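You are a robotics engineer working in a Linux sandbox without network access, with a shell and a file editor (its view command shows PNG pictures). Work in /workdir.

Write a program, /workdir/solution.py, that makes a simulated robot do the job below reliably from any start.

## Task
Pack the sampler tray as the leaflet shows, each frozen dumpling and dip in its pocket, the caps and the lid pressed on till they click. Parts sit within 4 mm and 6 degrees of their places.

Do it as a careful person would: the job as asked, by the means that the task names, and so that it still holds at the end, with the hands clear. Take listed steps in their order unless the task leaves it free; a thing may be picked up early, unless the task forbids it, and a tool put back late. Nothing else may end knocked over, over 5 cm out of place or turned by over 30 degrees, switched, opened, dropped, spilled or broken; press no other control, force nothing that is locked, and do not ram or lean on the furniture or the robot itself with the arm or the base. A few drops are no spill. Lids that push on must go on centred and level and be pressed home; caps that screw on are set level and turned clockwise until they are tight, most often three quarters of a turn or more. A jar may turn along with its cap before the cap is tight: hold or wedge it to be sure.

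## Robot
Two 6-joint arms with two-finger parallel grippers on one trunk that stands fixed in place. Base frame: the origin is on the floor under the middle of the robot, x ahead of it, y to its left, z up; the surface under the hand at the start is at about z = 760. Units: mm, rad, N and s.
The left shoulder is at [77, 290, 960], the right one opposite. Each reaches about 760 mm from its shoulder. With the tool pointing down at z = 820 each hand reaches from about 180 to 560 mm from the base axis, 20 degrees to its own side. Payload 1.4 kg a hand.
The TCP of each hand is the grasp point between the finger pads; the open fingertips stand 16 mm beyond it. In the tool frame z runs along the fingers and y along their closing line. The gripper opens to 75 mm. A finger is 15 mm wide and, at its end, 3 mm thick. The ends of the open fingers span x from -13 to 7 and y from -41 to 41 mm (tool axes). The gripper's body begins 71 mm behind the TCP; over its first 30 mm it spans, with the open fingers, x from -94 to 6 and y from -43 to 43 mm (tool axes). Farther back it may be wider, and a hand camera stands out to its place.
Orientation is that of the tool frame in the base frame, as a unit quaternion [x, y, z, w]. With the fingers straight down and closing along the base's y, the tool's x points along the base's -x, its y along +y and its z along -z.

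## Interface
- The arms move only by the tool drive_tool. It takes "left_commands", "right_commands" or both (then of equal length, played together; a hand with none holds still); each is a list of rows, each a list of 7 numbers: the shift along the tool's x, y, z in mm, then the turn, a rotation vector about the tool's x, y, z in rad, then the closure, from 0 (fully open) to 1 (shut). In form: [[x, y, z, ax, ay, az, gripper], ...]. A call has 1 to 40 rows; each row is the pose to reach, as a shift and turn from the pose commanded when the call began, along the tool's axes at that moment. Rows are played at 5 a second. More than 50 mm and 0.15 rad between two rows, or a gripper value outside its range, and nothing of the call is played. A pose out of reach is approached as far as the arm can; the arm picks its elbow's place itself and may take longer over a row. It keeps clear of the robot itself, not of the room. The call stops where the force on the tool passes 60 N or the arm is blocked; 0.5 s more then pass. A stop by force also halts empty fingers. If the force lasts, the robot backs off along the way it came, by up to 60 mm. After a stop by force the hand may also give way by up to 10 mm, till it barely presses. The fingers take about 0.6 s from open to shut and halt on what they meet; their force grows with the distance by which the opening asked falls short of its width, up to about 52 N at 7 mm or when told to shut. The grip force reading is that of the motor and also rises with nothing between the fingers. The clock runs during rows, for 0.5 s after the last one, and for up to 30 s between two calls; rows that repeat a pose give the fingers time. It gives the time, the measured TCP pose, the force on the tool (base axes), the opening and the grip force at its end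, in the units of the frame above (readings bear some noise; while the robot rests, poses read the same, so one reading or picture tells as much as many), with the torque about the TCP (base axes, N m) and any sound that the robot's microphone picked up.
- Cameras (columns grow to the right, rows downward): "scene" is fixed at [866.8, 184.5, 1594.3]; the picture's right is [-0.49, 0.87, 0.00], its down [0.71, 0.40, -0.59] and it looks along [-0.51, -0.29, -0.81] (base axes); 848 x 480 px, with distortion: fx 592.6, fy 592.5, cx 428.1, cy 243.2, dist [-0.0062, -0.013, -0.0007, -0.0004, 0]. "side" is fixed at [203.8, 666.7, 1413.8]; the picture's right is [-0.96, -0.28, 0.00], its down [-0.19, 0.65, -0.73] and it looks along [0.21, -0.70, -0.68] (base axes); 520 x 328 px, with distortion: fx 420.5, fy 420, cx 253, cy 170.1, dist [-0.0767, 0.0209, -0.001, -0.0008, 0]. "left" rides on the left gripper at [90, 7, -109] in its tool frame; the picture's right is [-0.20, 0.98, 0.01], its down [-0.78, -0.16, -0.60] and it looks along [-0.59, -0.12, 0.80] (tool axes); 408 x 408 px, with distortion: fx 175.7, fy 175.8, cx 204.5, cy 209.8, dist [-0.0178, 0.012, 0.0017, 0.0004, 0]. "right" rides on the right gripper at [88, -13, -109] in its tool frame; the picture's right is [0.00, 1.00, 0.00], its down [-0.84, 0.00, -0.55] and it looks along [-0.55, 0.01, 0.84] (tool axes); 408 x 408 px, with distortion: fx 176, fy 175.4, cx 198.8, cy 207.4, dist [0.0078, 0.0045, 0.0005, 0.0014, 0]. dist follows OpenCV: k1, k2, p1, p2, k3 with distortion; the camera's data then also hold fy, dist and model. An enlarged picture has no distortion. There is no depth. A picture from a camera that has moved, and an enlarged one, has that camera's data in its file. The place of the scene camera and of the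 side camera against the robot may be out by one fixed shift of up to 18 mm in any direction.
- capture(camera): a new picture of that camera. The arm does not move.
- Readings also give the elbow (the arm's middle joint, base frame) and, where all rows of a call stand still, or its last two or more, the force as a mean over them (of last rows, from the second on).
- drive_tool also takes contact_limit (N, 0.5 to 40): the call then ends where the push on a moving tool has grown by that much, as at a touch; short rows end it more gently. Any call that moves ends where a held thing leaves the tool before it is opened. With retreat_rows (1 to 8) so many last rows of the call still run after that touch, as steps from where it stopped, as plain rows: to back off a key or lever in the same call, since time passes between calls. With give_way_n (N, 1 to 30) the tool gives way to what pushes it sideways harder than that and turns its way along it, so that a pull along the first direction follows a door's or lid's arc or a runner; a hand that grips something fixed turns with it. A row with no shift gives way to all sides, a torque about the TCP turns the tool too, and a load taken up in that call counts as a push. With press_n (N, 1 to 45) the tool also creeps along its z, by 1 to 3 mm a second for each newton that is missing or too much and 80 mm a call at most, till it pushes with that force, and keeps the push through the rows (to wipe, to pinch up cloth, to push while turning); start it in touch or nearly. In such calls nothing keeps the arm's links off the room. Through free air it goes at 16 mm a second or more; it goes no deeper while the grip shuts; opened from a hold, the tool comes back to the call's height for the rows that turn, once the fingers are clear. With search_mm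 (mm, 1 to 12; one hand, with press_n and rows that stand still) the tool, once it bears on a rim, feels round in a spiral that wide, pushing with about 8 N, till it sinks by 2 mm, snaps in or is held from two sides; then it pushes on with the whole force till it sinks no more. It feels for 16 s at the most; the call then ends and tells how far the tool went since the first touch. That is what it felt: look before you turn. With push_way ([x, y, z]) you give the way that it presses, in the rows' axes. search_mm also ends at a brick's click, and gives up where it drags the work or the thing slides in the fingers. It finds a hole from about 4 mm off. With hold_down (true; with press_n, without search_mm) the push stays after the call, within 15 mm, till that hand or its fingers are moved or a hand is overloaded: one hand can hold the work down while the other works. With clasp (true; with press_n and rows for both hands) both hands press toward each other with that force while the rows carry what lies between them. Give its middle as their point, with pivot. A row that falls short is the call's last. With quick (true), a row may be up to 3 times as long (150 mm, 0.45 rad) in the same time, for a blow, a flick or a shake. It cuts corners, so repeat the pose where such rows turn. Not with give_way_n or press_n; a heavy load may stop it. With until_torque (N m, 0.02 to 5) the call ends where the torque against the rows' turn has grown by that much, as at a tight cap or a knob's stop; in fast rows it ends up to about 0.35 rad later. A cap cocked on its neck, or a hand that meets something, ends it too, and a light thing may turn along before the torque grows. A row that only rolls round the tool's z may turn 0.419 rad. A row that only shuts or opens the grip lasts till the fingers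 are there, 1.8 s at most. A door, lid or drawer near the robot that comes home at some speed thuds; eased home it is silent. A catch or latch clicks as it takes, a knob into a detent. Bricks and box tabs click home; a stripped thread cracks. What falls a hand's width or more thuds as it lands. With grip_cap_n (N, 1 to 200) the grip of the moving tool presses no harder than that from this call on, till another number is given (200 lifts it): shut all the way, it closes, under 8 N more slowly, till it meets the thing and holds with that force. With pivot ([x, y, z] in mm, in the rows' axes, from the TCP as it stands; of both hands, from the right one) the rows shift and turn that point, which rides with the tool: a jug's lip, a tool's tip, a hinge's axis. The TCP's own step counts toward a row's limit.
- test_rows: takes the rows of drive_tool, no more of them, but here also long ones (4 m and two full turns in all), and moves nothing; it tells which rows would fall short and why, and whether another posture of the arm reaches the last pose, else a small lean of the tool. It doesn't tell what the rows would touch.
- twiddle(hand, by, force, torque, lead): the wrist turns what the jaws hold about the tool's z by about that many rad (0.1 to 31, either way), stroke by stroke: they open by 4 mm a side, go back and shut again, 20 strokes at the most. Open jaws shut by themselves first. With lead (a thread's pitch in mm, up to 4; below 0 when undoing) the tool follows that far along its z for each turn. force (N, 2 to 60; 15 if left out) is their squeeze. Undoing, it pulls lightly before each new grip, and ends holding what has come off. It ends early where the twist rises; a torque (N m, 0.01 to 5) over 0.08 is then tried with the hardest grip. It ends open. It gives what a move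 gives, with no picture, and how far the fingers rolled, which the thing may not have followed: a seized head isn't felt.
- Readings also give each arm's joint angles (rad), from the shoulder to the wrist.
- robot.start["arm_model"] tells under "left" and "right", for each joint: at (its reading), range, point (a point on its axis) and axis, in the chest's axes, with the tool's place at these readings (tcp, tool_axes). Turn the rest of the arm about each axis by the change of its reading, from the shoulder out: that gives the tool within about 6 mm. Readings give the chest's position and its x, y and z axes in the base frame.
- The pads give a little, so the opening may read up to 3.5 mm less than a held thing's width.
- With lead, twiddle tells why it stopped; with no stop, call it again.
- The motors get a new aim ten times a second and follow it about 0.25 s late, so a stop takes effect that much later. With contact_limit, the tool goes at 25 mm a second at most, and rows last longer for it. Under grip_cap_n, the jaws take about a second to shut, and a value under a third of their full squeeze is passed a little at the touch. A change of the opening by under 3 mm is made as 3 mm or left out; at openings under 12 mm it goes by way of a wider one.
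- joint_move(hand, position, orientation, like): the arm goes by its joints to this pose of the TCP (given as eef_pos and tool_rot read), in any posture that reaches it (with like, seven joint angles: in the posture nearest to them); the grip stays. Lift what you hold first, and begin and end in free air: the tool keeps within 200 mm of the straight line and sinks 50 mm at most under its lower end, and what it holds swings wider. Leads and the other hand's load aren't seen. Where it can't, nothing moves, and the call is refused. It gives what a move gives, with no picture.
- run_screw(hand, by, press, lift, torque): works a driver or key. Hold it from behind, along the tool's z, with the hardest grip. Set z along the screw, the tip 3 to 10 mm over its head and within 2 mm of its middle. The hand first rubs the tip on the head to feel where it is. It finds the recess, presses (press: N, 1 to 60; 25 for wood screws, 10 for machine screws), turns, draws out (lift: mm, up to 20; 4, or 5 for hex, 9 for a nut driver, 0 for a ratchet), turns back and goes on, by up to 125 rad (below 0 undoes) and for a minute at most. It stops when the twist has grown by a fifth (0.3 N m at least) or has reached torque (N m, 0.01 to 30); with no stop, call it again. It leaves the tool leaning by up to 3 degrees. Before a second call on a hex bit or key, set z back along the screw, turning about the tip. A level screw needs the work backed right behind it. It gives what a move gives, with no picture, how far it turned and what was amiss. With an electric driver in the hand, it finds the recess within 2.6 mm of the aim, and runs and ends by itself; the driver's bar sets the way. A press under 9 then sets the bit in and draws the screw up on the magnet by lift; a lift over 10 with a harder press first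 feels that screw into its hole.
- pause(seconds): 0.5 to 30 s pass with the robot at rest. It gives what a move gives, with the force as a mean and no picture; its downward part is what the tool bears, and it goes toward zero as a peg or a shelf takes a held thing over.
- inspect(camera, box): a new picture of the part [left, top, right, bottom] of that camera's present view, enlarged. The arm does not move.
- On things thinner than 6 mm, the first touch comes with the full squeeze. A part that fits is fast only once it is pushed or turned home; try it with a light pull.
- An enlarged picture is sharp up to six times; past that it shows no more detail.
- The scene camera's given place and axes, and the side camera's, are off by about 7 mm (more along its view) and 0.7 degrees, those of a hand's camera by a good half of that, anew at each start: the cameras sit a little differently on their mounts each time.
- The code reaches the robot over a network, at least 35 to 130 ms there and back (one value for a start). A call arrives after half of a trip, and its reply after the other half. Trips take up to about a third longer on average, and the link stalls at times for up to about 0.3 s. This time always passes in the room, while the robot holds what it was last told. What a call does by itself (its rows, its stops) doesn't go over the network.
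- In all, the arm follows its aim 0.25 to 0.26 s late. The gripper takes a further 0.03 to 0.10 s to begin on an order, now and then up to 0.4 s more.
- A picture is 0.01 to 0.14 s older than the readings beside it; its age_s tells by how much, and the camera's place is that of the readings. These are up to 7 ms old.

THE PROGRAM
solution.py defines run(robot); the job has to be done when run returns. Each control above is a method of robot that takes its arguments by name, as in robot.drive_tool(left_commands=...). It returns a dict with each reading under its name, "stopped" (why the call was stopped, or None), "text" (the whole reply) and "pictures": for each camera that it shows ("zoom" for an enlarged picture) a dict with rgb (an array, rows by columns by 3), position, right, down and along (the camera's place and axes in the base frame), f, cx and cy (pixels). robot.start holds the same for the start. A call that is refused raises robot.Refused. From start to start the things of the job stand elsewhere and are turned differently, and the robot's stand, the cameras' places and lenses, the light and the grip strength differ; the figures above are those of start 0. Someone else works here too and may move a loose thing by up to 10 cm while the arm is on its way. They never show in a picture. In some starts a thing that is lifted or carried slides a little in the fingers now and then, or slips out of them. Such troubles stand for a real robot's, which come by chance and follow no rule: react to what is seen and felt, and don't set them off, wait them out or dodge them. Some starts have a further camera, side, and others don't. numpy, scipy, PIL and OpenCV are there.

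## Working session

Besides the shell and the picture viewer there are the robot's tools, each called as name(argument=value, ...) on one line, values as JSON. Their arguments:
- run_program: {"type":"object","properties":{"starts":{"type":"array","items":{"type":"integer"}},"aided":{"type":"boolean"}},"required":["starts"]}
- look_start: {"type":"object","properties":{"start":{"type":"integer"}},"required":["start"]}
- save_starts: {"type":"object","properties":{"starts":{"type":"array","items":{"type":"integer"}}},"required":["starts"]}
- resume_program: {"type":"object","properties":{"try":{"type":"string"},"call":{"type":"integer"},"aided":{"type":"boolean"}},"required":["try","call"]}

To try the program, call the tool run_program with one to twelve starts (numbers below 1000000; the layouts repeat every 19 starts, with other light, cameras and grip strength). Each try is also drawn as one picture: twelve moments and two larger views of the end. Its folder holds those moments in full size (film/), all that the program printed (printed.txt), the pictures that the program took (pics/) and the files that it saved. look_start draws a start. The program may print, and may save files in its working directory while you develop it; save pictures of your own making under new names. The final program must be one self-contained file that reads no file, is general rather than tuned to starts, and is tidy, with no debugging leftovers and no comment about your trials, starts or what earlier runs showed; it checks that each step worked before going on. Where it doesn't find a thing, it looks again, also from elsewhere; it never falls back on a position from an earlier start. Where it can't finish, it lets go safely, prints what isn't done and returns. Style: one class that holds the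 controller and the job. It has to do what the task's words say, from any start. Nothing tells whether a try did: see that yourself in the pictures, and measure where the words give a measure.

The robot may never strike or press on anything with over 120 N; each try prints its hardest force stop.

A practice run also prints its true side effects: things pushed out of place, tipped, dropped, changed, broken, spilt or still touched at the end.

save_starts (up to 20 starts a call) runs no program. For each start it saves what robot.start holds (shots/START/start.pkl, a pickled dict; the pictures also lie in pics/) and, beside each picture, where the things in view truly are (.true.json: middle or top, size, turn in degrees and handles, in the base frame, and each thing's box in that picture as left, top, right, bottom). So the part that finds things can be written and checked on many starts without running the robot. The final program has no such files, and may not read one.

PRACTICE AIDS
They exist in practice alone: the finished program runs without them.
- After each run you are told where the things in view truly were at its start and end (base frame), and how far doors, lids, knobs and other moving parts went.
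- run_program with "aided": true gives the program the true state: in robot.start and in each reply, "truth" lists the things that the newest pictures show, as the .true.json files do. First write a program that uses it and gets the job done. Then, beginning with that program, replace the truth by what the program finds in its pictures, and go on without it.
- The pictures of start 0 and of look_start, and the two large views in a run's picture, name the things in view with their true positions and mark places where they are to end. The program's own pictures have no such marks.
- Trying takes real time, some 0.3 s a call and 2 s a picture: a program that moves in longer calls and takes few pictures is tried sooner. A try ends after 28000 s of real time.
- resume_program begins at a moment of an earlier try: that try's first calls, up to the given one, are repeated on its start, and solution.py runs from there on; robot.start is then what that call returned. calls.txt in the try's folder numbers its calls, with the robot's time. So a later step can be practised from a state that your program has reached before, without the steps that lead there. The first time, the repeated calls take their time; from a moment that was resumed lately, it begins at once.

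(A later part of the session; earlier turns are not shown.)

View /workdir/view/a.png

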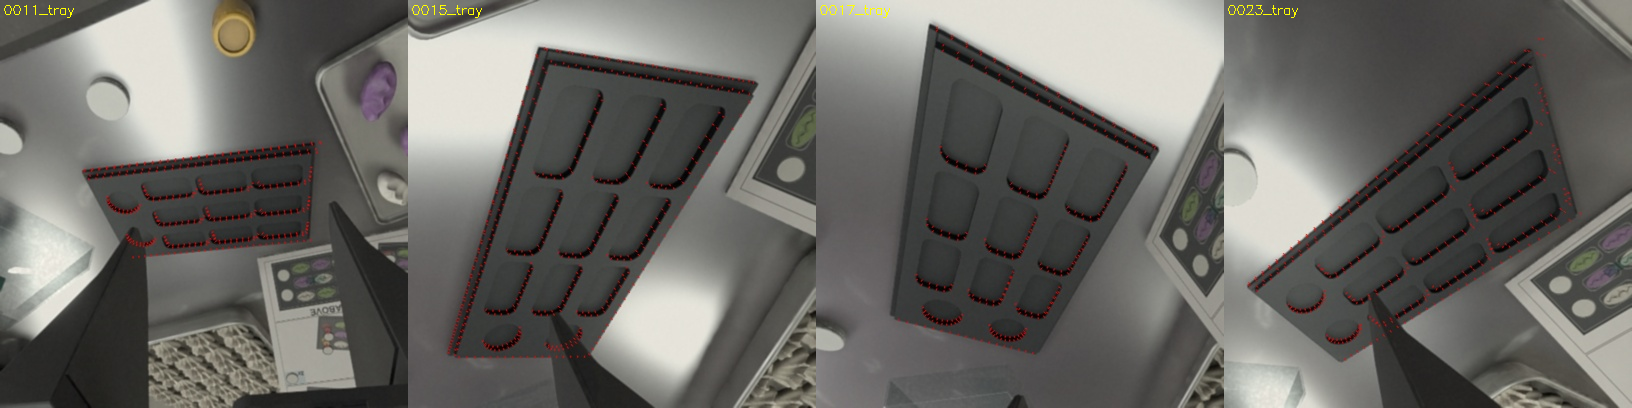

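```bash
cd /workdir && cat > tools/n.sh <<'E'
awk -v a=$2 -v b=$3 '{n=substr($2,2)+0} n>=a&&n<=b' /workdir/runs/$1/notes.txt | cut -d' ' -f2- | grep -E "${4:-.}" | tr -s ' ' | cut -c1-${5:-150}
E
sh tools/n.sh 016_start26 188 300
```

```text
#188 locate_whitecap sup 0.98 shown 1.00 sur 0.8 [ 0.4 0.1 -0.6 -0.2 0. -0. ] sc 0.99 fit-true [-0.7 -1.9 -0.6] yaw 0 tilt 0
#188 STEP 0 white dumpling
#188 MOVE left [442. 156. 767.] yaw -0 lean 3 pitch 12 cost 4.6 RELAY [405. -88. 765.]
#191 confirm_whitedumpling sup 0.88 shown 1.00 sur 0.6 [ 0.6 -0.3 -1.7 -0. -0. -0.4] sc 1.02 fit-true [-0.5 -0. -3.7] yaw -1 tilt 0
#192 settle 0 [ 0.9 0.8 -0.9 0.2 0.1 -0.1] 
#193 confirm_whitedumpling sup 0.90 shown 1.00 sur 0.6 [ 1.8 -1.4 -1.5 0. -0. 1.3] sc 0.92 fit-true [ 0.7 -2. -5.3] yaw 0 tilt 0
#195 settle 1 [-0.8 -0.2 0.5 0.2 -0.1 -0.2] 
#196 confirm_whitedumpling sup 0.85 shown 1.00 sur 0.2 [-0.3 -0.3 0.1 -0. -0.1 -1.4] sc 0.67 fit-true [ 0.4 -2.2 -5.1] yaw -1 tilt 0
#197 gripped 25.2 25.813473838603848 [-1.26 0.14 2.27 0. 0. -0.03]
#199 held_whitedumpling sup 0.86 shown 0.62 sur 1.2 [ 0.1 -0.1 0.4 -0. -0.5 0.4] sc 0.00 fit-true [ 1.2 -1.3 -6.1] yaw -1 tilt 0
#202 settle 1 [-1.1 0.1 -0.6 0.1 -0.2 0.2] 
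#203 lower 0 [-0.01 0.97 1.61 0.16 -0.02 0.1 ] [0.3, -1.3, 2.1] 25.2
#204 eased [ 0.1 -0.61 -0.12 0.17 0.01 -0.15]
#206 STEP 0 white dumpling
#206 MOVE right [406. -88. 766.] yaw -0 lean 9 pitch -0 cost 1.9 to slot
#210 confirm_whitedumpling sup 0.95 shown 1.00 sur 0.5 [-4. 4. -1.4 0. -0. -0.1] sc 0.79 fit-true [ 1.3 1.7 -1.3] yaw -1 tilt 0
#211 settle 0 [-1.1 -0.8 -0.8 0.1 -0. 0.2] 
#212 confirm_whitedumpling sup 1.00 shown 1.00 sur 0.2 [-0.1 -0.1 0.3 0.1 0. 0.1] sc 0.86 fit-true [ 1.2 1.8 -1. ] yaw -1 tilt 0
#214 settle 1 [-0.7 0.6 -0.4 0.1 -0.3 0.2] 
#215 confirm_whitedumpling sup 0.87 shown 1.00 sur 0.2 [-0.2 0.2 -0.1 0. 0.1 -0.4] sc 0.87 fit-true [ 1.3 2. -1.1] yaw -1 tilt 0
#216 gripped 25.5 25.813473838603848 [-1.09 -0.69 -0.73 -0. 0.01 -0. ]
#218 held_whitedumpling sup 0.77 shown 0.65 sur 1.3 [ 0.8 1. 0. -0. 0. -2. ] sc 0.00 fit-true [ 1. 1.4 -0.9] yaw -3 tilt 0
#220 tray sup 0.95 shown 0.38 sur 14.8 [-6.5 -9. 6.9 -0.4 0.2 0.3] 
#220 tray sup 0.96 shown 0.37 sur 10.1 [-6.6 -9.3 6.9 0.5 0. 0.4] 
#222 tray sup 0.96 shown 0.66 sur 0.3 [ 0.5 -0. 0.1 0. 0. 0. ] 
#224 tray sup 0.95 shown 0.39 sur 14.4 [-7.8 -9.8 7.1 0. -0. 0.3] 
#224 tray sup 0.96 shown 0.38 sur 10.7 [-7.8 -9.9 7.2 0.6 -0.1 0.4] 
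#224 held_whitedumpling sup 0.87 shown 0.63 sur 1.1 [-0.8 -0.2 -0.2 -0.1 0.4 1.8] sc 0.00 fit-true [-12.2 6.5 7.2] yaw -1 tilt 1
#226 tray sup 0.98 shown 0.34 sur 6.1 [-6.9 -5.4 4.3 0.5 -0. 0.6] 
#226 tray sup 0.97 shown 0.34 sur 6.0 [-6.9 -5.4 4.3 0.5 -0. 0.6] 
#226 held_whitedumpling sup 0.97 shown 0.63 sur 0.7 [-0. 0. 0.2 0. -0.5 -0.2] sc 0.00 fit-true [-7.1 6.1 3.8] yaw -1 tilt 1
#233 settle 7 [-0.6 0.2 -0. -0.6 -0.3 -0.1] 
#234 lower 0 [-0.86 0.21 8.87 0.34 0.23 -0.09] [-2.3, -0.6, 0.5] 25.5
#235 lower 2 [ 0.02 -2.44 3.32 -0.09 -0.03 0.23] [-3.7, -0.8, 1.4] 25.5
#236 lower 5 [-0.16 -2.13 3.37 -0.06 0.16 0.12] [-3.9, -1.3, 1.4] 25.5
#237 eased [ 0.45 -0.26 -0.37 0. 0.06 -0.02]
#240 tray sup 0.82 shown 0.52 sur 7.0 [-4.9 -5.9 5.5 0.6 -0. 0.3] 
#240 tray sup 0.82 shown 0.52 sur 7.0 [-4.9 -5.9 5.5 0.6 -0. 0.3] 
#240 check_slot_whitedumpling sup 0.78 shown 1.00 sur 1.0 [ 4.9 -1.9 0.4 -0.1 -0.5 -3.6] sc 1.07 fit-true [-4.6 -0.4 1.3] yaw -3 tilt 3
#240 check white dumpling 0.78 [ 4.94 -1.88 0.36 -0.1 -0.48 -3.64]
#240 SETBACK
#241 STEP 0 white dumpling
#241 MOVE right [ 584. -163. 771.] yaw -0 lean 9 pitch -0 cost 2.4 to slot
#243 confirm_whitedumpling sup 1.00 shown 1.00 sur 2.6 [-5.1 -3.5 7.3 0. -0.1 2.9] sc 1.12 fit-true [-8.3 4.4 8.7] yaw -0 tilt 3
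#244 settle 0 [-1.5 0.7 0.2 -0.1 0. 0.3] 
#245 confirm_whitedumpling sup 1.00 shown 1.00 sur 0.7 [ 0.1 2.1 -1.8 0. -0.1 0.1] sc 1.13 fit-true [-6.3 4.6 6.9] yaw -0 tilt 3
#247 settle 1 [-0.2 0.3 -0.6 -0.1 0.2 0.1] 
#248 confirm_whitedumpling sup 1.00 shown 1.00 sur 0.6 [ 0.6 1.2 -0.4 0.1 -0.1 -0.3] sc 1.13 fit-true [-5.1 4.1 6.5] yaw -1 tilt 3
#249 gripped 25.5 25.81292195858128 [ 1.8 0.82 0.81 -0. -0.01 -0. ]
#251 held_whitedumpling sup 0.95 shown 0.62 sur 1.1 [-0.3 -0.8 -0.2 0.7 0.1 -1. ] sc 0.00 fit-true [-7.9 3.7 7.4] yaw -0 tilt 3
#253 tray sup 0.94 shown 0.38 sur 6.6 [-5.9 -6.4 5.3 0.4 0. 0.4] 
#253 tray sup 0.94 shown 0.38 sur 6.6 [-5.9 -6.4 5.3 0.4 0. 0.4] 
#256 tray sup 0.97 shown 0.68 sur 0.3 [-0.4 0.2 0.2 0. 0. -0. ] 
#258 tray sup 0.96 shown 0.37 sur 11.1 [-5.9 -7. 5.5 0.1 0.1 0.4] 
#258 tray sup 0.93 shown 0.38 sur 8.4 [-5.9 -7.1 5.5 0.4 -0. 0.4] 
#258 held_whitedumpling sup 0.97 shown 0.62 sur 0.3 [ 0. -0. -0.1 0.2 -0.1 0.1] sc 0.00 fit-true [-8.6 5.2 8.4] yaw -0 tilt 3
#260 tray sup 0.95 shown 0.34 sur 6.8 [-5.9 -6.4 5.3 0.6 0. 0.4] 
#260 tray sup 0.95 shown 0.34 sur 6.7 [-5.9 -6.4 5.3 0.6 0. 0.4] 
#260 held_whitedumpling sup 0.97 shown 0.62 sur 0.5 [ 0. 0. 0.1 0.2 -0.5 -0.1] sc 0.00 fit-true [-8.2 5.6 7.1] yaw -1 tilt 3
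#267 settle 7 [ 0.6 -3.5 3.4 -0.2 0.7 0. ] 
#268 lower 0 [-0.53 -3.72 6.05 -0.49 0.44 0.05] [-2.4, -1.2, 1.7] 25.2
#269 lower 2 [-0.53 -3.87 5.81 -0.69 0.43 0.05] [-4.2, -0.6, 3.2] 25.2
#270 lower 5 [-0.51 -3.44 3.61 -0.4 0.43 0.05] [-0.2, 0.6, 5.3] 25.2
#272 tray sup 0.95 shown 0.33 sur 8.3 [-5.4 -6.4 5.7 0.5 0. 0.4] 
#272 tray sup 0.95 shown 0.33 sur 8.3 [-5.4 -6.4 5.7 0.5 0. 0.4] 
#272 held_whitedumpling sup 0.89 shown 0.58 sur 2.3 [ 1.7 0.2 0.5 -0. -1.6 -1.6] sc 0.00 fit-true [-6.1 3.3 6.9] yaw -0 tilt 6
#279 settle 7 [-0.1 -0.7 0.7 -0.4 -0.6 -0.1] 
#280 lower 0 [-1.28 3.44 9.58 1.04 0.12 0.13] [-2.0, -0.1, 0.3] 25.2
#281 lower 2 [-0.5 3.57 7.81 1.12 0.14 -0.04] [-5.5, -0.8, 2.6] 25.2
#282 lower 5 [-0.42 4.26 7.22 1.33 0.1 0.27] [0.6, -0.3, 5.1] 25.2
#284 tray sup 0.92 shown 0.31 sur 8.0 [-5.4 -6.7 5.4 0.5 -0.1 0.4] 
#284 tray sup 0.92 shown 0.31 sur 8.0 [-5.4 -6.7 5.4 0.5 -0.1 0.4] 
#284 held_whitedumpling sup 0.91 shown 0.55 sur 2.1 [ 1.2 -0. 0.5 -0. -1.4 -1.8] sc 0.00 fit-true [-6.3 3.3 4.5] yaw -2 tilt 9
#286 settle 2 [-0.3 0.4 -0.6 -0.4 -0.5 -0.3] 
#287 lower 0 [ 0.58 0.47 8.3 0.39 -0.06 0.04] [2.2, -1.1, 5.3] 25.2
#288 lower 2 [ 0.13 0.4 6.89 0.35 0.15 -0.12] [1.0, 0.6, 2.6] 25.5
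#289 lower 5 [0.56 0.94 6.14 0.69 0. 0.04] [0.7, 0.0, 5.3] 25.5
#291 tray sup 0.90 shown 0.31 sur 8.9 [-6. -7. 6.1 0.6 0. 0.5] 
#291 tray sup 0.90 shown 0.31 sur 8.9 [-6. -7. 6.1 0.6 0. 0.5] 
#291 held_whitedumpling sup 0.82 shown 0.55 sur 2.0 [ 0.5 -0. 0.5 -0.1 -1.6 -0.7] sc 0.00 fit-true [-6.5 3.2 5.6] yaw -2 tilt 10
#298 settle 7 [ 0.1 -2. 1.3 -0.2 -0.2 -0.1] 
#299 lower 0 [-0.02 0.91 7.63 0.44 0.01 -0.04] [-1.4, -0.6, 0.1] 25.5
#300 lower 2 [ 0.36 1.24 7.03 0.58 -0.08 0.13] [2.9, -0.2, 6.1] 25.5
```

```bash
cd /workdir && wc -l src/*.py dev/*.py tools/* && cat src/a_head.py src/b_shapes.py
```

```text
   225 src/a_head.py
   119 src/b_shapes.py
   376 src/c_sight.py
   190 src/d_parts.py
   245 src/e_motion.py
   317 src/f_job.py
    86 dev/base.py
    30 dev/exp1.py
    21 dev/exp2.py
    29 dev/exp3.py
    37 dev/exp4.py
     5 dev/full.py
    73 dev/spy.py
    91 dev/x1.py
    22 dev/x2.py
    17 dev/x3.py
    23 dev/x4.py
    12 dev/x5.py
    11 tools/calls.py
     6 tools/ed.py
    26 tools/kin0.py
    25 tools/kinfit.py
    42 tools/kinfit2.py
     9 tools/lg.py
     1 tools/mk.sh
     8 tools/mkwhite.py
    15 tools/mont.py
     1 tools/n.sh
    49 tools/off.py
    30 tools/reach.py
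     6 tools/sum.py
    17 tools/t_aim.py
    21 tools/t_br.py
    15 tools/t_cal.py
    16 tools/t_close.py
    25 tools/t_col.py
    18 tools/t_cons.py
    19 tools/t_joint.py
    29 tools/t_lay.py
    13 tools/t_leaf.py
    32 tools/t_model.py
    27 tools/t_plan.py
     8 tools/t_plate.py
    13 tools/t_plate2.py
    10 tools/t_ramp.py
    43 tools/t_shape.py
    40 tools/t_shape2.py
    34 tools/t_spot.py
    12 tools/t_tip.py
    13 tools/t_tip2.py
    20 tools/t_tip3.py
    26 tools/t_tip4.py
     6 tools/t_tip5.py
    18 tools/t_tray.py
     7 tools/t_w2.py
    13 tools/t_w3.py
    30 tools/t_w4.py
    10 tools/t_white.py
    21 tools/t_z.py
    19 tools/tips.py
    93 tools/trayfit.py
    16 tools/trayfit2.py
     6 tools/vw.py
  2837 total
"""Pack the dumpling sampler tray as its leaflet shows.

The arms' readings are some degrees off, so the program first calibrates both arms and their
cameras against the edges of the sampler tray. Every part is then found by its outline, looked
at again just before it is gripped, measured in the hand, set down and checked where it lies.
Units are mm, rad, N and s; poses are 4 x 4 matrices.
"""
from itertools import product
from types import SimpleNamespace

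import cv2
import numpy as np
from numpy.lib.stride_tricks import sliding_window_view
from scipy.linalg import block_diag
from scipy.spatial import Delaunay
from scipy.spatial.transform import Rotation

DEG = np.pi / 180
SIDE = {"left": 1.0, "right": -1.0}
OTHER = {"left": "right", "right": "left"}
JOINT_MIN = np.array([-1.4, -1.46, 0.55, -1.47, 0.6, -1.99])
JOINT_MAX = np.array([1.4, 1.99, 2.9, 1.47, 2.55, 1.99])
JOINT_STIFFNESS = np.array([80, 80, 80, 10, 10, 10]) * 1000.0
DEAD_BAND = np.array([0.25, 0.78, 0.65, 0.52, 0.52, 0.42]) * DEG
JOINT_JERK = np.array([0.04, 0.06, 0.12, 0.06, 0.06, 0.06]) * DEG
FINGERS_DOWN = np.diag([-1.0, 1.0, -1.0, 1.0])
WRIST_TO_TCP = np.array([-43.96, 0.0, -166.3])
LINK_MASSES = [(1, (0, 0, 132), 1.4), (2, (130, 0, 50), 1.0), (3, (0, 0, -50), 0.45),
               (4, (0, 0, -10), 0.4), (5, (0, 0, -80), 0.6)]

# The calibration state: the tray's x, y, top z, yaw and scale, then for each arm six joint
# offsets, sags and backlashes, the step of its camera on the bracket and the shift of its shoulder.
ARM_STATE = {"left": slice(5, 32), "right": slice(32, 59)}

# The sampler tray at scale 1, from the middle of its top; +x is the end with the round pockets.
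LONG_POCKETS = [(x, y) for y in (43.9, 0.0, -43.9) for x in (-85.05, -23.58, 37.89)]
ROUND_POCKETS = [(93.55, 31.2), (93.55, -31.2)]
POCKET_DEPTH, LEDGE_DEPTH, TRAY_HEIGHT = 6.5, 7.3, 11.7
CAP_SEAT, LID_SEAT = 15.0, -6.0
STEEL_FLOOR = 4.0
CELL = 80
PATIENCE = 9
SURE, LIKELY = 0.7, 0.5

# The leaflet's layout, leftward and upward from the foot of its panel FROM ABOVE: three dark figures and its border,
# the icons of the four steps that fill the tray, the two pots as seen from their icon, and the panel's middle.
LEAFLET_LEAN = 30 * DEG
LEAFLET_FIGURES = [[(54.2, 76.0), (54.2, 11.2), (-54.2, 11.2), (-54.2, 76.0)],
                   [(169.8, 74.0), (180.6, 28.0), (85.4, 12.0), (74.2, 58.8)],
                   [(291.8, 232.8), (303.0, 191.2), (217.8, 176.4), (207.0, 218.8)],
                   [(327.4, 284.8), (-71.0, 284.8), (-71.0, 0.0), (327.4, 0.0)]]
STEP_ICONS = np.array([(74.0, 247.8), (-53.0, 247.8), (201.4, 163.8), (74.0, 163.8)])
DRAWN_POTS = np.array([(51.4, -28.6), (55.4, -46.2)])
PLAN_MIDDLE, PLAN_SCALE = np.array([0.0, 43.6]), np.array([-0.436, 0.44])

# Hue (degrees) and saturation of the things' colours.
COLOURS = {"white": (40, 0.06), "green": (93, 0.4), "purple": (285, 0.3),
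           "red": (6, 0.8), "yellow": (48, 0.7), "teal": (178, 0.5)}


def shift(x=0.0, y=0.0, z=0.0):
    """A pure translation; arrays give a stack of poses."""
    place = np.stack(np.broadcast_arrays(x, y, z), -1)
    pose = np.tile(np.eye(4), place.shape[:-1] + (1, 1))
    pose[..., :3, 3] = place
    return pose


def turn(axis, angle):
    """A pure rotation about axis 0, 1 or 2; an array gives a stack of poses."""
    i, j = (axis + 1) % 3, (axis + 2) % 3
    pose = np.zeros(np.shape(angle) + (4, 4))
    pose[..., axis, axis] = pose[..., 3, 3] = 1
    pose[..., i, i] = pose[..., j, j] = np.cos(angle)
    pose[..., j, i] = np.sin(angle)
    pose[..., i, j] = -pose[..., j, i]
    return pose


def nudge(step):
    """The pose for a step: a shift and a rotation vector."""
    pose = shift(*step[:3])
    pose[:3, :3] = cv2.Rodrigues(np.array(step[3:], float))[0]
    return pose


def step_between(start, end):
    """The step, in the axes of start, that leads from one pose to another."""
    move = np.linalg.solve(start, end)
    return np.r_[move[:3, 3], Rotation.from_matrix(move[:3, :3]).as_rotvec()]


def carry(pose, points):
    """Points given in a pose's frame, in the outer frame; a stack of poses gives a stack of point sets."""
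    return np.asarray(points, float) @ np.swapaxes(pose[..., :3, :3], -1, -2) + (pose[:3, 3] if pose.ndim == 2 else pose[:, None, :3, 3])


def heading(pose):
    return np.arctan2(pose[1, 0], pose[0, 0])


def unit(vectors):
    return vectors / (np.linalg.norm(vectors, axis=-1, keepdims=True) + 1e-9)


def slopes(function, at, size=1e-5):
    """The Jacobian of a vector function by differences."""
    base = function(at)
    return np.array([function(at + size * e) - base for e in np.eye(len(at))]).T / size


def link_poses(hand, q):
    """The frames of the six links and, last, of the tool."""
    side = SIDE[hand]
    frames = [shift(60, 300 * side, 960) @ turn(2, -side * q[0])]
    for link in (shift(20) @ turn(1, q[1]),
                 shift(z=264) @ turn(1, q[2] - np.pi / 2),
                 shift(245, 0, 60) @ turn(1, q[3] - np.pi / 2),
                 shift(z=-74.04) @ turn(0, side * (q[4] - np.pi / 2)),
                 turn(2, side * q[5]),
                 shift(*WRIST_TO_TCP) @ FINGERS_DOWN):
        frames.append(frames[-1] @ link)
    return frames


def joints_for(hand, tool):
    """Joint angles for a tool pose or a stack of them; NaN where the arm is too short."""
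    side = SIDE[hand]
    palm = tool @ FINGERS_DOWN
    wrist = tool[..., :3, 3] - palm[..., :3, :3] @ WRIST_TO_TCP - (60, 300 * side, 960)
    swing = np.arctan2(wrist[..., 1], wrist[..., 0])
    local = turn(2, -swing) @ palm
    pitch = np.arctan2(local[..., 0, 2], local[..., 2, 2])
    lean = np.arcsin(np.clip(-local[..., 1, 2], -1, 1))
    roll = np.arctan2(local[..., 1, 0], local[..., 1, 1])
    out = np.hypot(wrist[..., 0], wrist[..., 1]) - 20 + 74.04 * np.sin(pitch)
    up = wrist[..., 2] + 74.04 * np.cos(pitch)
    fore = np.hypot(245, 60)
    cosine = (out ** 2 + up ** 2 - 264 ** 2 - fore ** 2) / (2 * 264 * fore)
    bend = np.arccos(np.where(np.abs(cosine) <= 1, cosine, np.nan))
    lift = np.arctan2(out, up) - np.arctan2(fore * np.sin(bend), 264 + fore * cosine)
    elbow = bend + np.arctan2(60, 245)
    return np.stack([-side * swing, lift, elbow, pitch - lift - elbow + np.pi,
                     np.pi / 2 + side * lean, side * roll], -1)


def joint_axes(hand, frames):
    side = SIDE[hand]
    return np.array([sign * frame[:3, axis] for frame, axis, sign
                     in zip(frames, (2, 1, 1, 1, 0, 2), (-side, 1, 1, 1, side, side))])


def arm_jacobian(hand, q):
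    """How the tool steps, in its own axes, for a turn of each joint."""
    *frames, tool = link_poses(hand, q)
    axes = joint_axes(hand, frames)
    levers = tool[:3, 3] - np.array(frames)[:, :3, 3]
    return np.c_[np.cross(axes, levers) @ tool[:3, :3], axes @ tool[:3, :3]].T


def weight_torques(hand, q):
    """The torques (N m) that the arm's own weight puts on its joints."""
    frames = link_poses(hand, q)[:6]
    axes, torques = joint_axes(hand, frames), np.zeros(6)
    for link, middle, mass in LINK_MASSES:
        levers = carry(frames[link], middle) - np.array(frames)[:, :3, 3]
        about = (np.cross(levers, (0, 0, -9.81e-3 * mass)) * axes).sum(1)
        torques[:link + 1] += about[:link + 1]
    return torques


def hand_pose(place, yaw, pitch=0.0, lean=0.0):
    """A tool pose whose camera looks along yaw; pitch tips the fingers that way."""
    return shift(*place) @ turn(2, yaw) @ turn(0, lean) @ turn(1, -pitch) @ FINGERS_DOWN


def rounded_box(half_x, half_y, radius, spacing):
    """Points on a rounded rectangle at z = 0, with their outward normals."""
    points, normals = [], []
    arc = int(np.ceil(radius * np.pi / 2 / spacing))
    inner = np.array([half_x - radius, half_y - radius, 0])
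    for angle in (np.arange(4 * arc) + 0.5) * np.pi / 2 / max(arc, 1):
        normals.append(np.array([np.cos(angle), np.sin(angle), 0]))
        points.append(np.sign(normals[-1]) * inner + radius * normals[-1])
    for axis, sign in product((0, 1), (1, -1)):
        count = int(2 * inner[1 - axis] / spacing + 0.5)
        for along in (2 * np.arange(count) + 1) / max(count, 1) - 1:
            normals.append(sign * np.eye(3)[axis])
            points.append(normals[-1] * (inner + radius) + along * inner * np.eye(3)[1 - axis])
    return np.array(points), np.array(normals)


def corners(xs, ys, zs):
    return np.array(list(product(xs, ys, zs)), float)


def project(view, points):
    """Pixels of base-frame points in a view."""
    local = (np.asarray(points, float) - view.eye[:3, 3]) @ view.eye[:3, :3]
    return view.f * local[..., :2] / np.maximum(local[..., 2:], 1) + view.centre


def cast(view, pixels, height):
    """Where the rays through pixels meet a level plane."""
    flat = (pixels - view.centre) / view.f
    rays = np.c_[flat, np.ones(len(flat))] @ view.eye[:3, :3].T
    return view.eye[:3, 3] + rays * (height - view.eye[2, 3]) / np.minimum(rays[:, 2:], -0.01)


def sample(image, pixels):
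    """Interpolated image values at an array of pixels; zero outside."""
    grid = pixels.astype(np.float32).reshape(len(pixels), -1, 2)
    return cv2.remap(image, grid, None, cv2.INTER_LINEAR).reshape(pixels.shape[:-1] + image.shape[2:])


def blur(image, size):
    return cv2.GaussianBlur(image, (0, 0), size)


def either_way(vectors):
    """Plane vectors extended so that their dot product is also high when they point opposite ways."""
    x, y = np.moveaxis(vectors, -1, 0)
    return np.stack([0.6 * x, 0.6 * y, x * x - y * y, 2 * x * y], -1)


def tray_edges():
    """Points and tangents of the tray's edges, their walls' normals and the view they need."""
    edges = []

    def add(ring, middle, z, wall, darker, slant=0.12):
        points, normals = ring
        edges.append(np.c_[points + (*middle, z), darker * np.cross((0, 0, 1), normals),
                           wall * normals, np.full(len(points), slant)])

    for ring, middles in ((rounded_box(27.7, 14.85, 8.85, 7), LONG_POCKETS),
                          (rounded_box(17.55, 17.55, 17.55, 5), ROUND_POCKETS)):
        for middle in middles:
            add(ring, middle, 0, -1, -1)
            add(ring, middle, -POCKET_DEPTH, -1, 1)
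    top, foot = rounded_box(121.1, 70.3, 0, 8), rounded_box(125.5, 74.8, 0, 8)
    add(top, (0, 0), 0, 1, 1)
    add(top, (0, 0), 0, -1, -1, 0.8)
    add(top, (0, 0), -LEDGE_DEPTH, 1, -1)
    add(foot, (0, 0), -LEDGE_DEPTH, 1, 1)
    add(foot, (0, 0), -TRAY_HEIGHT, 1, -1)
    return np.split(np.vstack(edges), (3, 6, 9), axis=1)


def hand_blocks(gap):
    """Convex blocks that make up the gripper, in the tool frame; the fingertips come first."""
    def section(side, back, front, thick, z):
        return corners((back, front), side * (gap / 2 + np.array([0, thick])), [z])

    tip, middle, root = (-7, 5.5, 3, 16), (-28, 6, 7.6, -12), (-68, 6, 28, -71)
    blocks = [np.r_[section(side, *low), section(side, *high)]
              for low, high in ((tip, middle), (middle, root)) for side in (1, -1)]
    return blocks + [corners((-94, 8), (-65, 65), (-67, -101))]


def hand_points(gap):
    """Points all over the fingers, and over the rest of the hand with its camera and its wrist."""
    blocks = hand_blocks(gap) + [corners((68, 105), (-28, 28), (-88, -128)), corners((-140, -10), (-35, 35), (-135, -200))]
    filled = [np.unique(((block + block[:, None]) / 2).reshape(-1, 3), axis=0) for block in blocks]
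    return np.vstack(filled[:2]), np.vstack(filled[2:])


def silhouette(cloud, eye, count=60):
    """Points and tangents along the outline of a convex cloud, as seen from a place."""
    rays = cloud - eye
    ahead = unit(rays.mean(0))
    across = unit(np.cross(ahead, np.eye(3)[np.argmin(np.abs(ahead))]))
    flat = rays @ np.c_[across, np.cross(ahead, across)] / (rays @ ahead)[:, None]
    hull = cv2.convexHull(flat.astype(np.float32), clockwise=True, returnPoints=False).ravel()
    hull = np.r_[hull, hull[0]]
    run = np.r_[0, np.cumsum(np.linalg.norm(np.diff(flat[hull], axis=0), axis=1))]
    at = np.interp((np.arange(count) + 0.5) * run[-1] / count, run, np.arange(len(hull)))
    start, end = cloud[hull[at.astype(int)]], cloud[hull[at.astype(int) + 1]]
    return start + (at % 1)[:, None] * (end - start), end - start


def lathe(rings, squareness=2.0):
    """A cloud of level ovals, each given as height, half length and half width."""
    circle = np.c_[np.cos(np.arange(40) * 9 * DEG), np.sin(np.arange(40) * 9 * DEG)]
    oval = np.sign(circle) * np.abs(circle) ** (2 / squareness)
    return np.vstack([np.c_[oval * halves, np.full(40, z)] for z, *halves in rings])


def dumpling_cloud():
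    levels = np.sin(np.linspace(0, 1.45, 8))
    belly = [(13.5 * (1 - u), *np.array([26.15, 14.0]) * (1 - u ** 3) ** (1 / 3)) for u in levels]
    crest = [(13.5 + 16.9 * u, 26.15 * (1 - u * u) ** 0.5, 14.0 * (1 - u * u) ** 1.7) for u in levels[1:]]
    return lathe(belly + crest, 1.85)


def on_leaflet(spots):
    """Spots on the leaning sheet as points in the leaflet's level frame."""
    return carry(turn(1, LEAFLET_LEAN), np.c_[np.zeros(len(spots)), spots])


def line_outline(lines):
    """An outline that runs along chains of corners and is the same from everywhere."""
    points, tangents = [], []
    for ends in lines:
        for start, end in zip(ends, ends[1:]):
            for point in np.linspace(start, end, 5 + int(1.2 * np.linalg.norm(end - start) ** 0.5))[1:-1]:
                points.append(point)
                tangents.append(start - end)
    return lambda eye: (np.array(points), np.array(tangents))


def leaflet_outline(figures):
    return line_outline(on_leaflet(figure + figure[:1]) for figure in figures)


def part_kind(size, **traits):
    """A kind of part, with points round its foot and round its top."""
    ring = rounded_box(*size[:2], size[1] if size[1] < 30 else 1, max(size[1] / 2, 12))[0]
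    return SimpleNamespace(size=size, body=np.r_[ring, ring + (0, 0, size[2])], **traits)


TRAY_EDGES = tray_edges()

# The corners of an open finger's outline in its hand's camera, in the tool frame.
FINGER = np.array([(6, 51.8, -28), (6, 45.05, -11.85), (5.7, 40.2, 16), (4.85, 37.8, 16), (-7.3, 37.8, 15.8), (-29.9, 37.8, -15)])
FINGERS = [FINGER, FINGER[::-1] * (1, -1, 1)]

# The robot's plate and the feet of its arms, with the margin that it keeps from them: pose, half sizes and height.
ROBOT_BODY = [(shift(), (165, 450, 855))] + [(shift(60, 300 * side), (64, 60, 1000)) for side in SIDE.values()]

# For each kind of part at scale 1, from the middle of its foot: the cloud whose outline shows, half its length and
# width and its height, the turns that leave it the same, the height at which it is gripped, the lowest height of a
# fingertip, its width there for each turn of the hand, the squeeze that it gets and how far it sinks into its seat.
DUMPLING = part_kind(name="dumpling", cloud=dumpling_cloud(), size=(26.3, 13.6, 30.3), turns=2,
                           waist=13.5, low=8.8, widths={0: 27.0}, squeeze=6, sink=6.5)
POT = part_kind(name="pot", cloud=lathe([(0, 14), (1.4, 16.9), (20, 16.9), (26, 15.45), (27.2, 14.3)]),
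                      size=(16.7, 16.7, 27.3), turns=18, waist=17.0, low=11.0, widths={0: 33.2}, squeeze=12, sink=6.5)
CAP = part_kind(name="cap", cloud=lathe([(9.6, 18.7)]), size=(18.7, 18.7, 10.3), turns=18,
                      waist=7.0, low=2.5, widths={0: 37.2}, squeeze=10, sink=7.0)
LID = part_kind(name="lid", cloud=(corners((-26.8, 26.8), (-5.5, 5.5), (43, 60.4))[:, None]
                                         + 2 * unit(corners(*[(-1, 0, 1)] * 3))).reshape(-1, 3),
                      size=(124.6, 74.0, 62.4), turns=2, waist=54.0, low=45.5, widths={0: 15.2, 90: 57.5}, squeeze=30,
                      sink=7.3)
```

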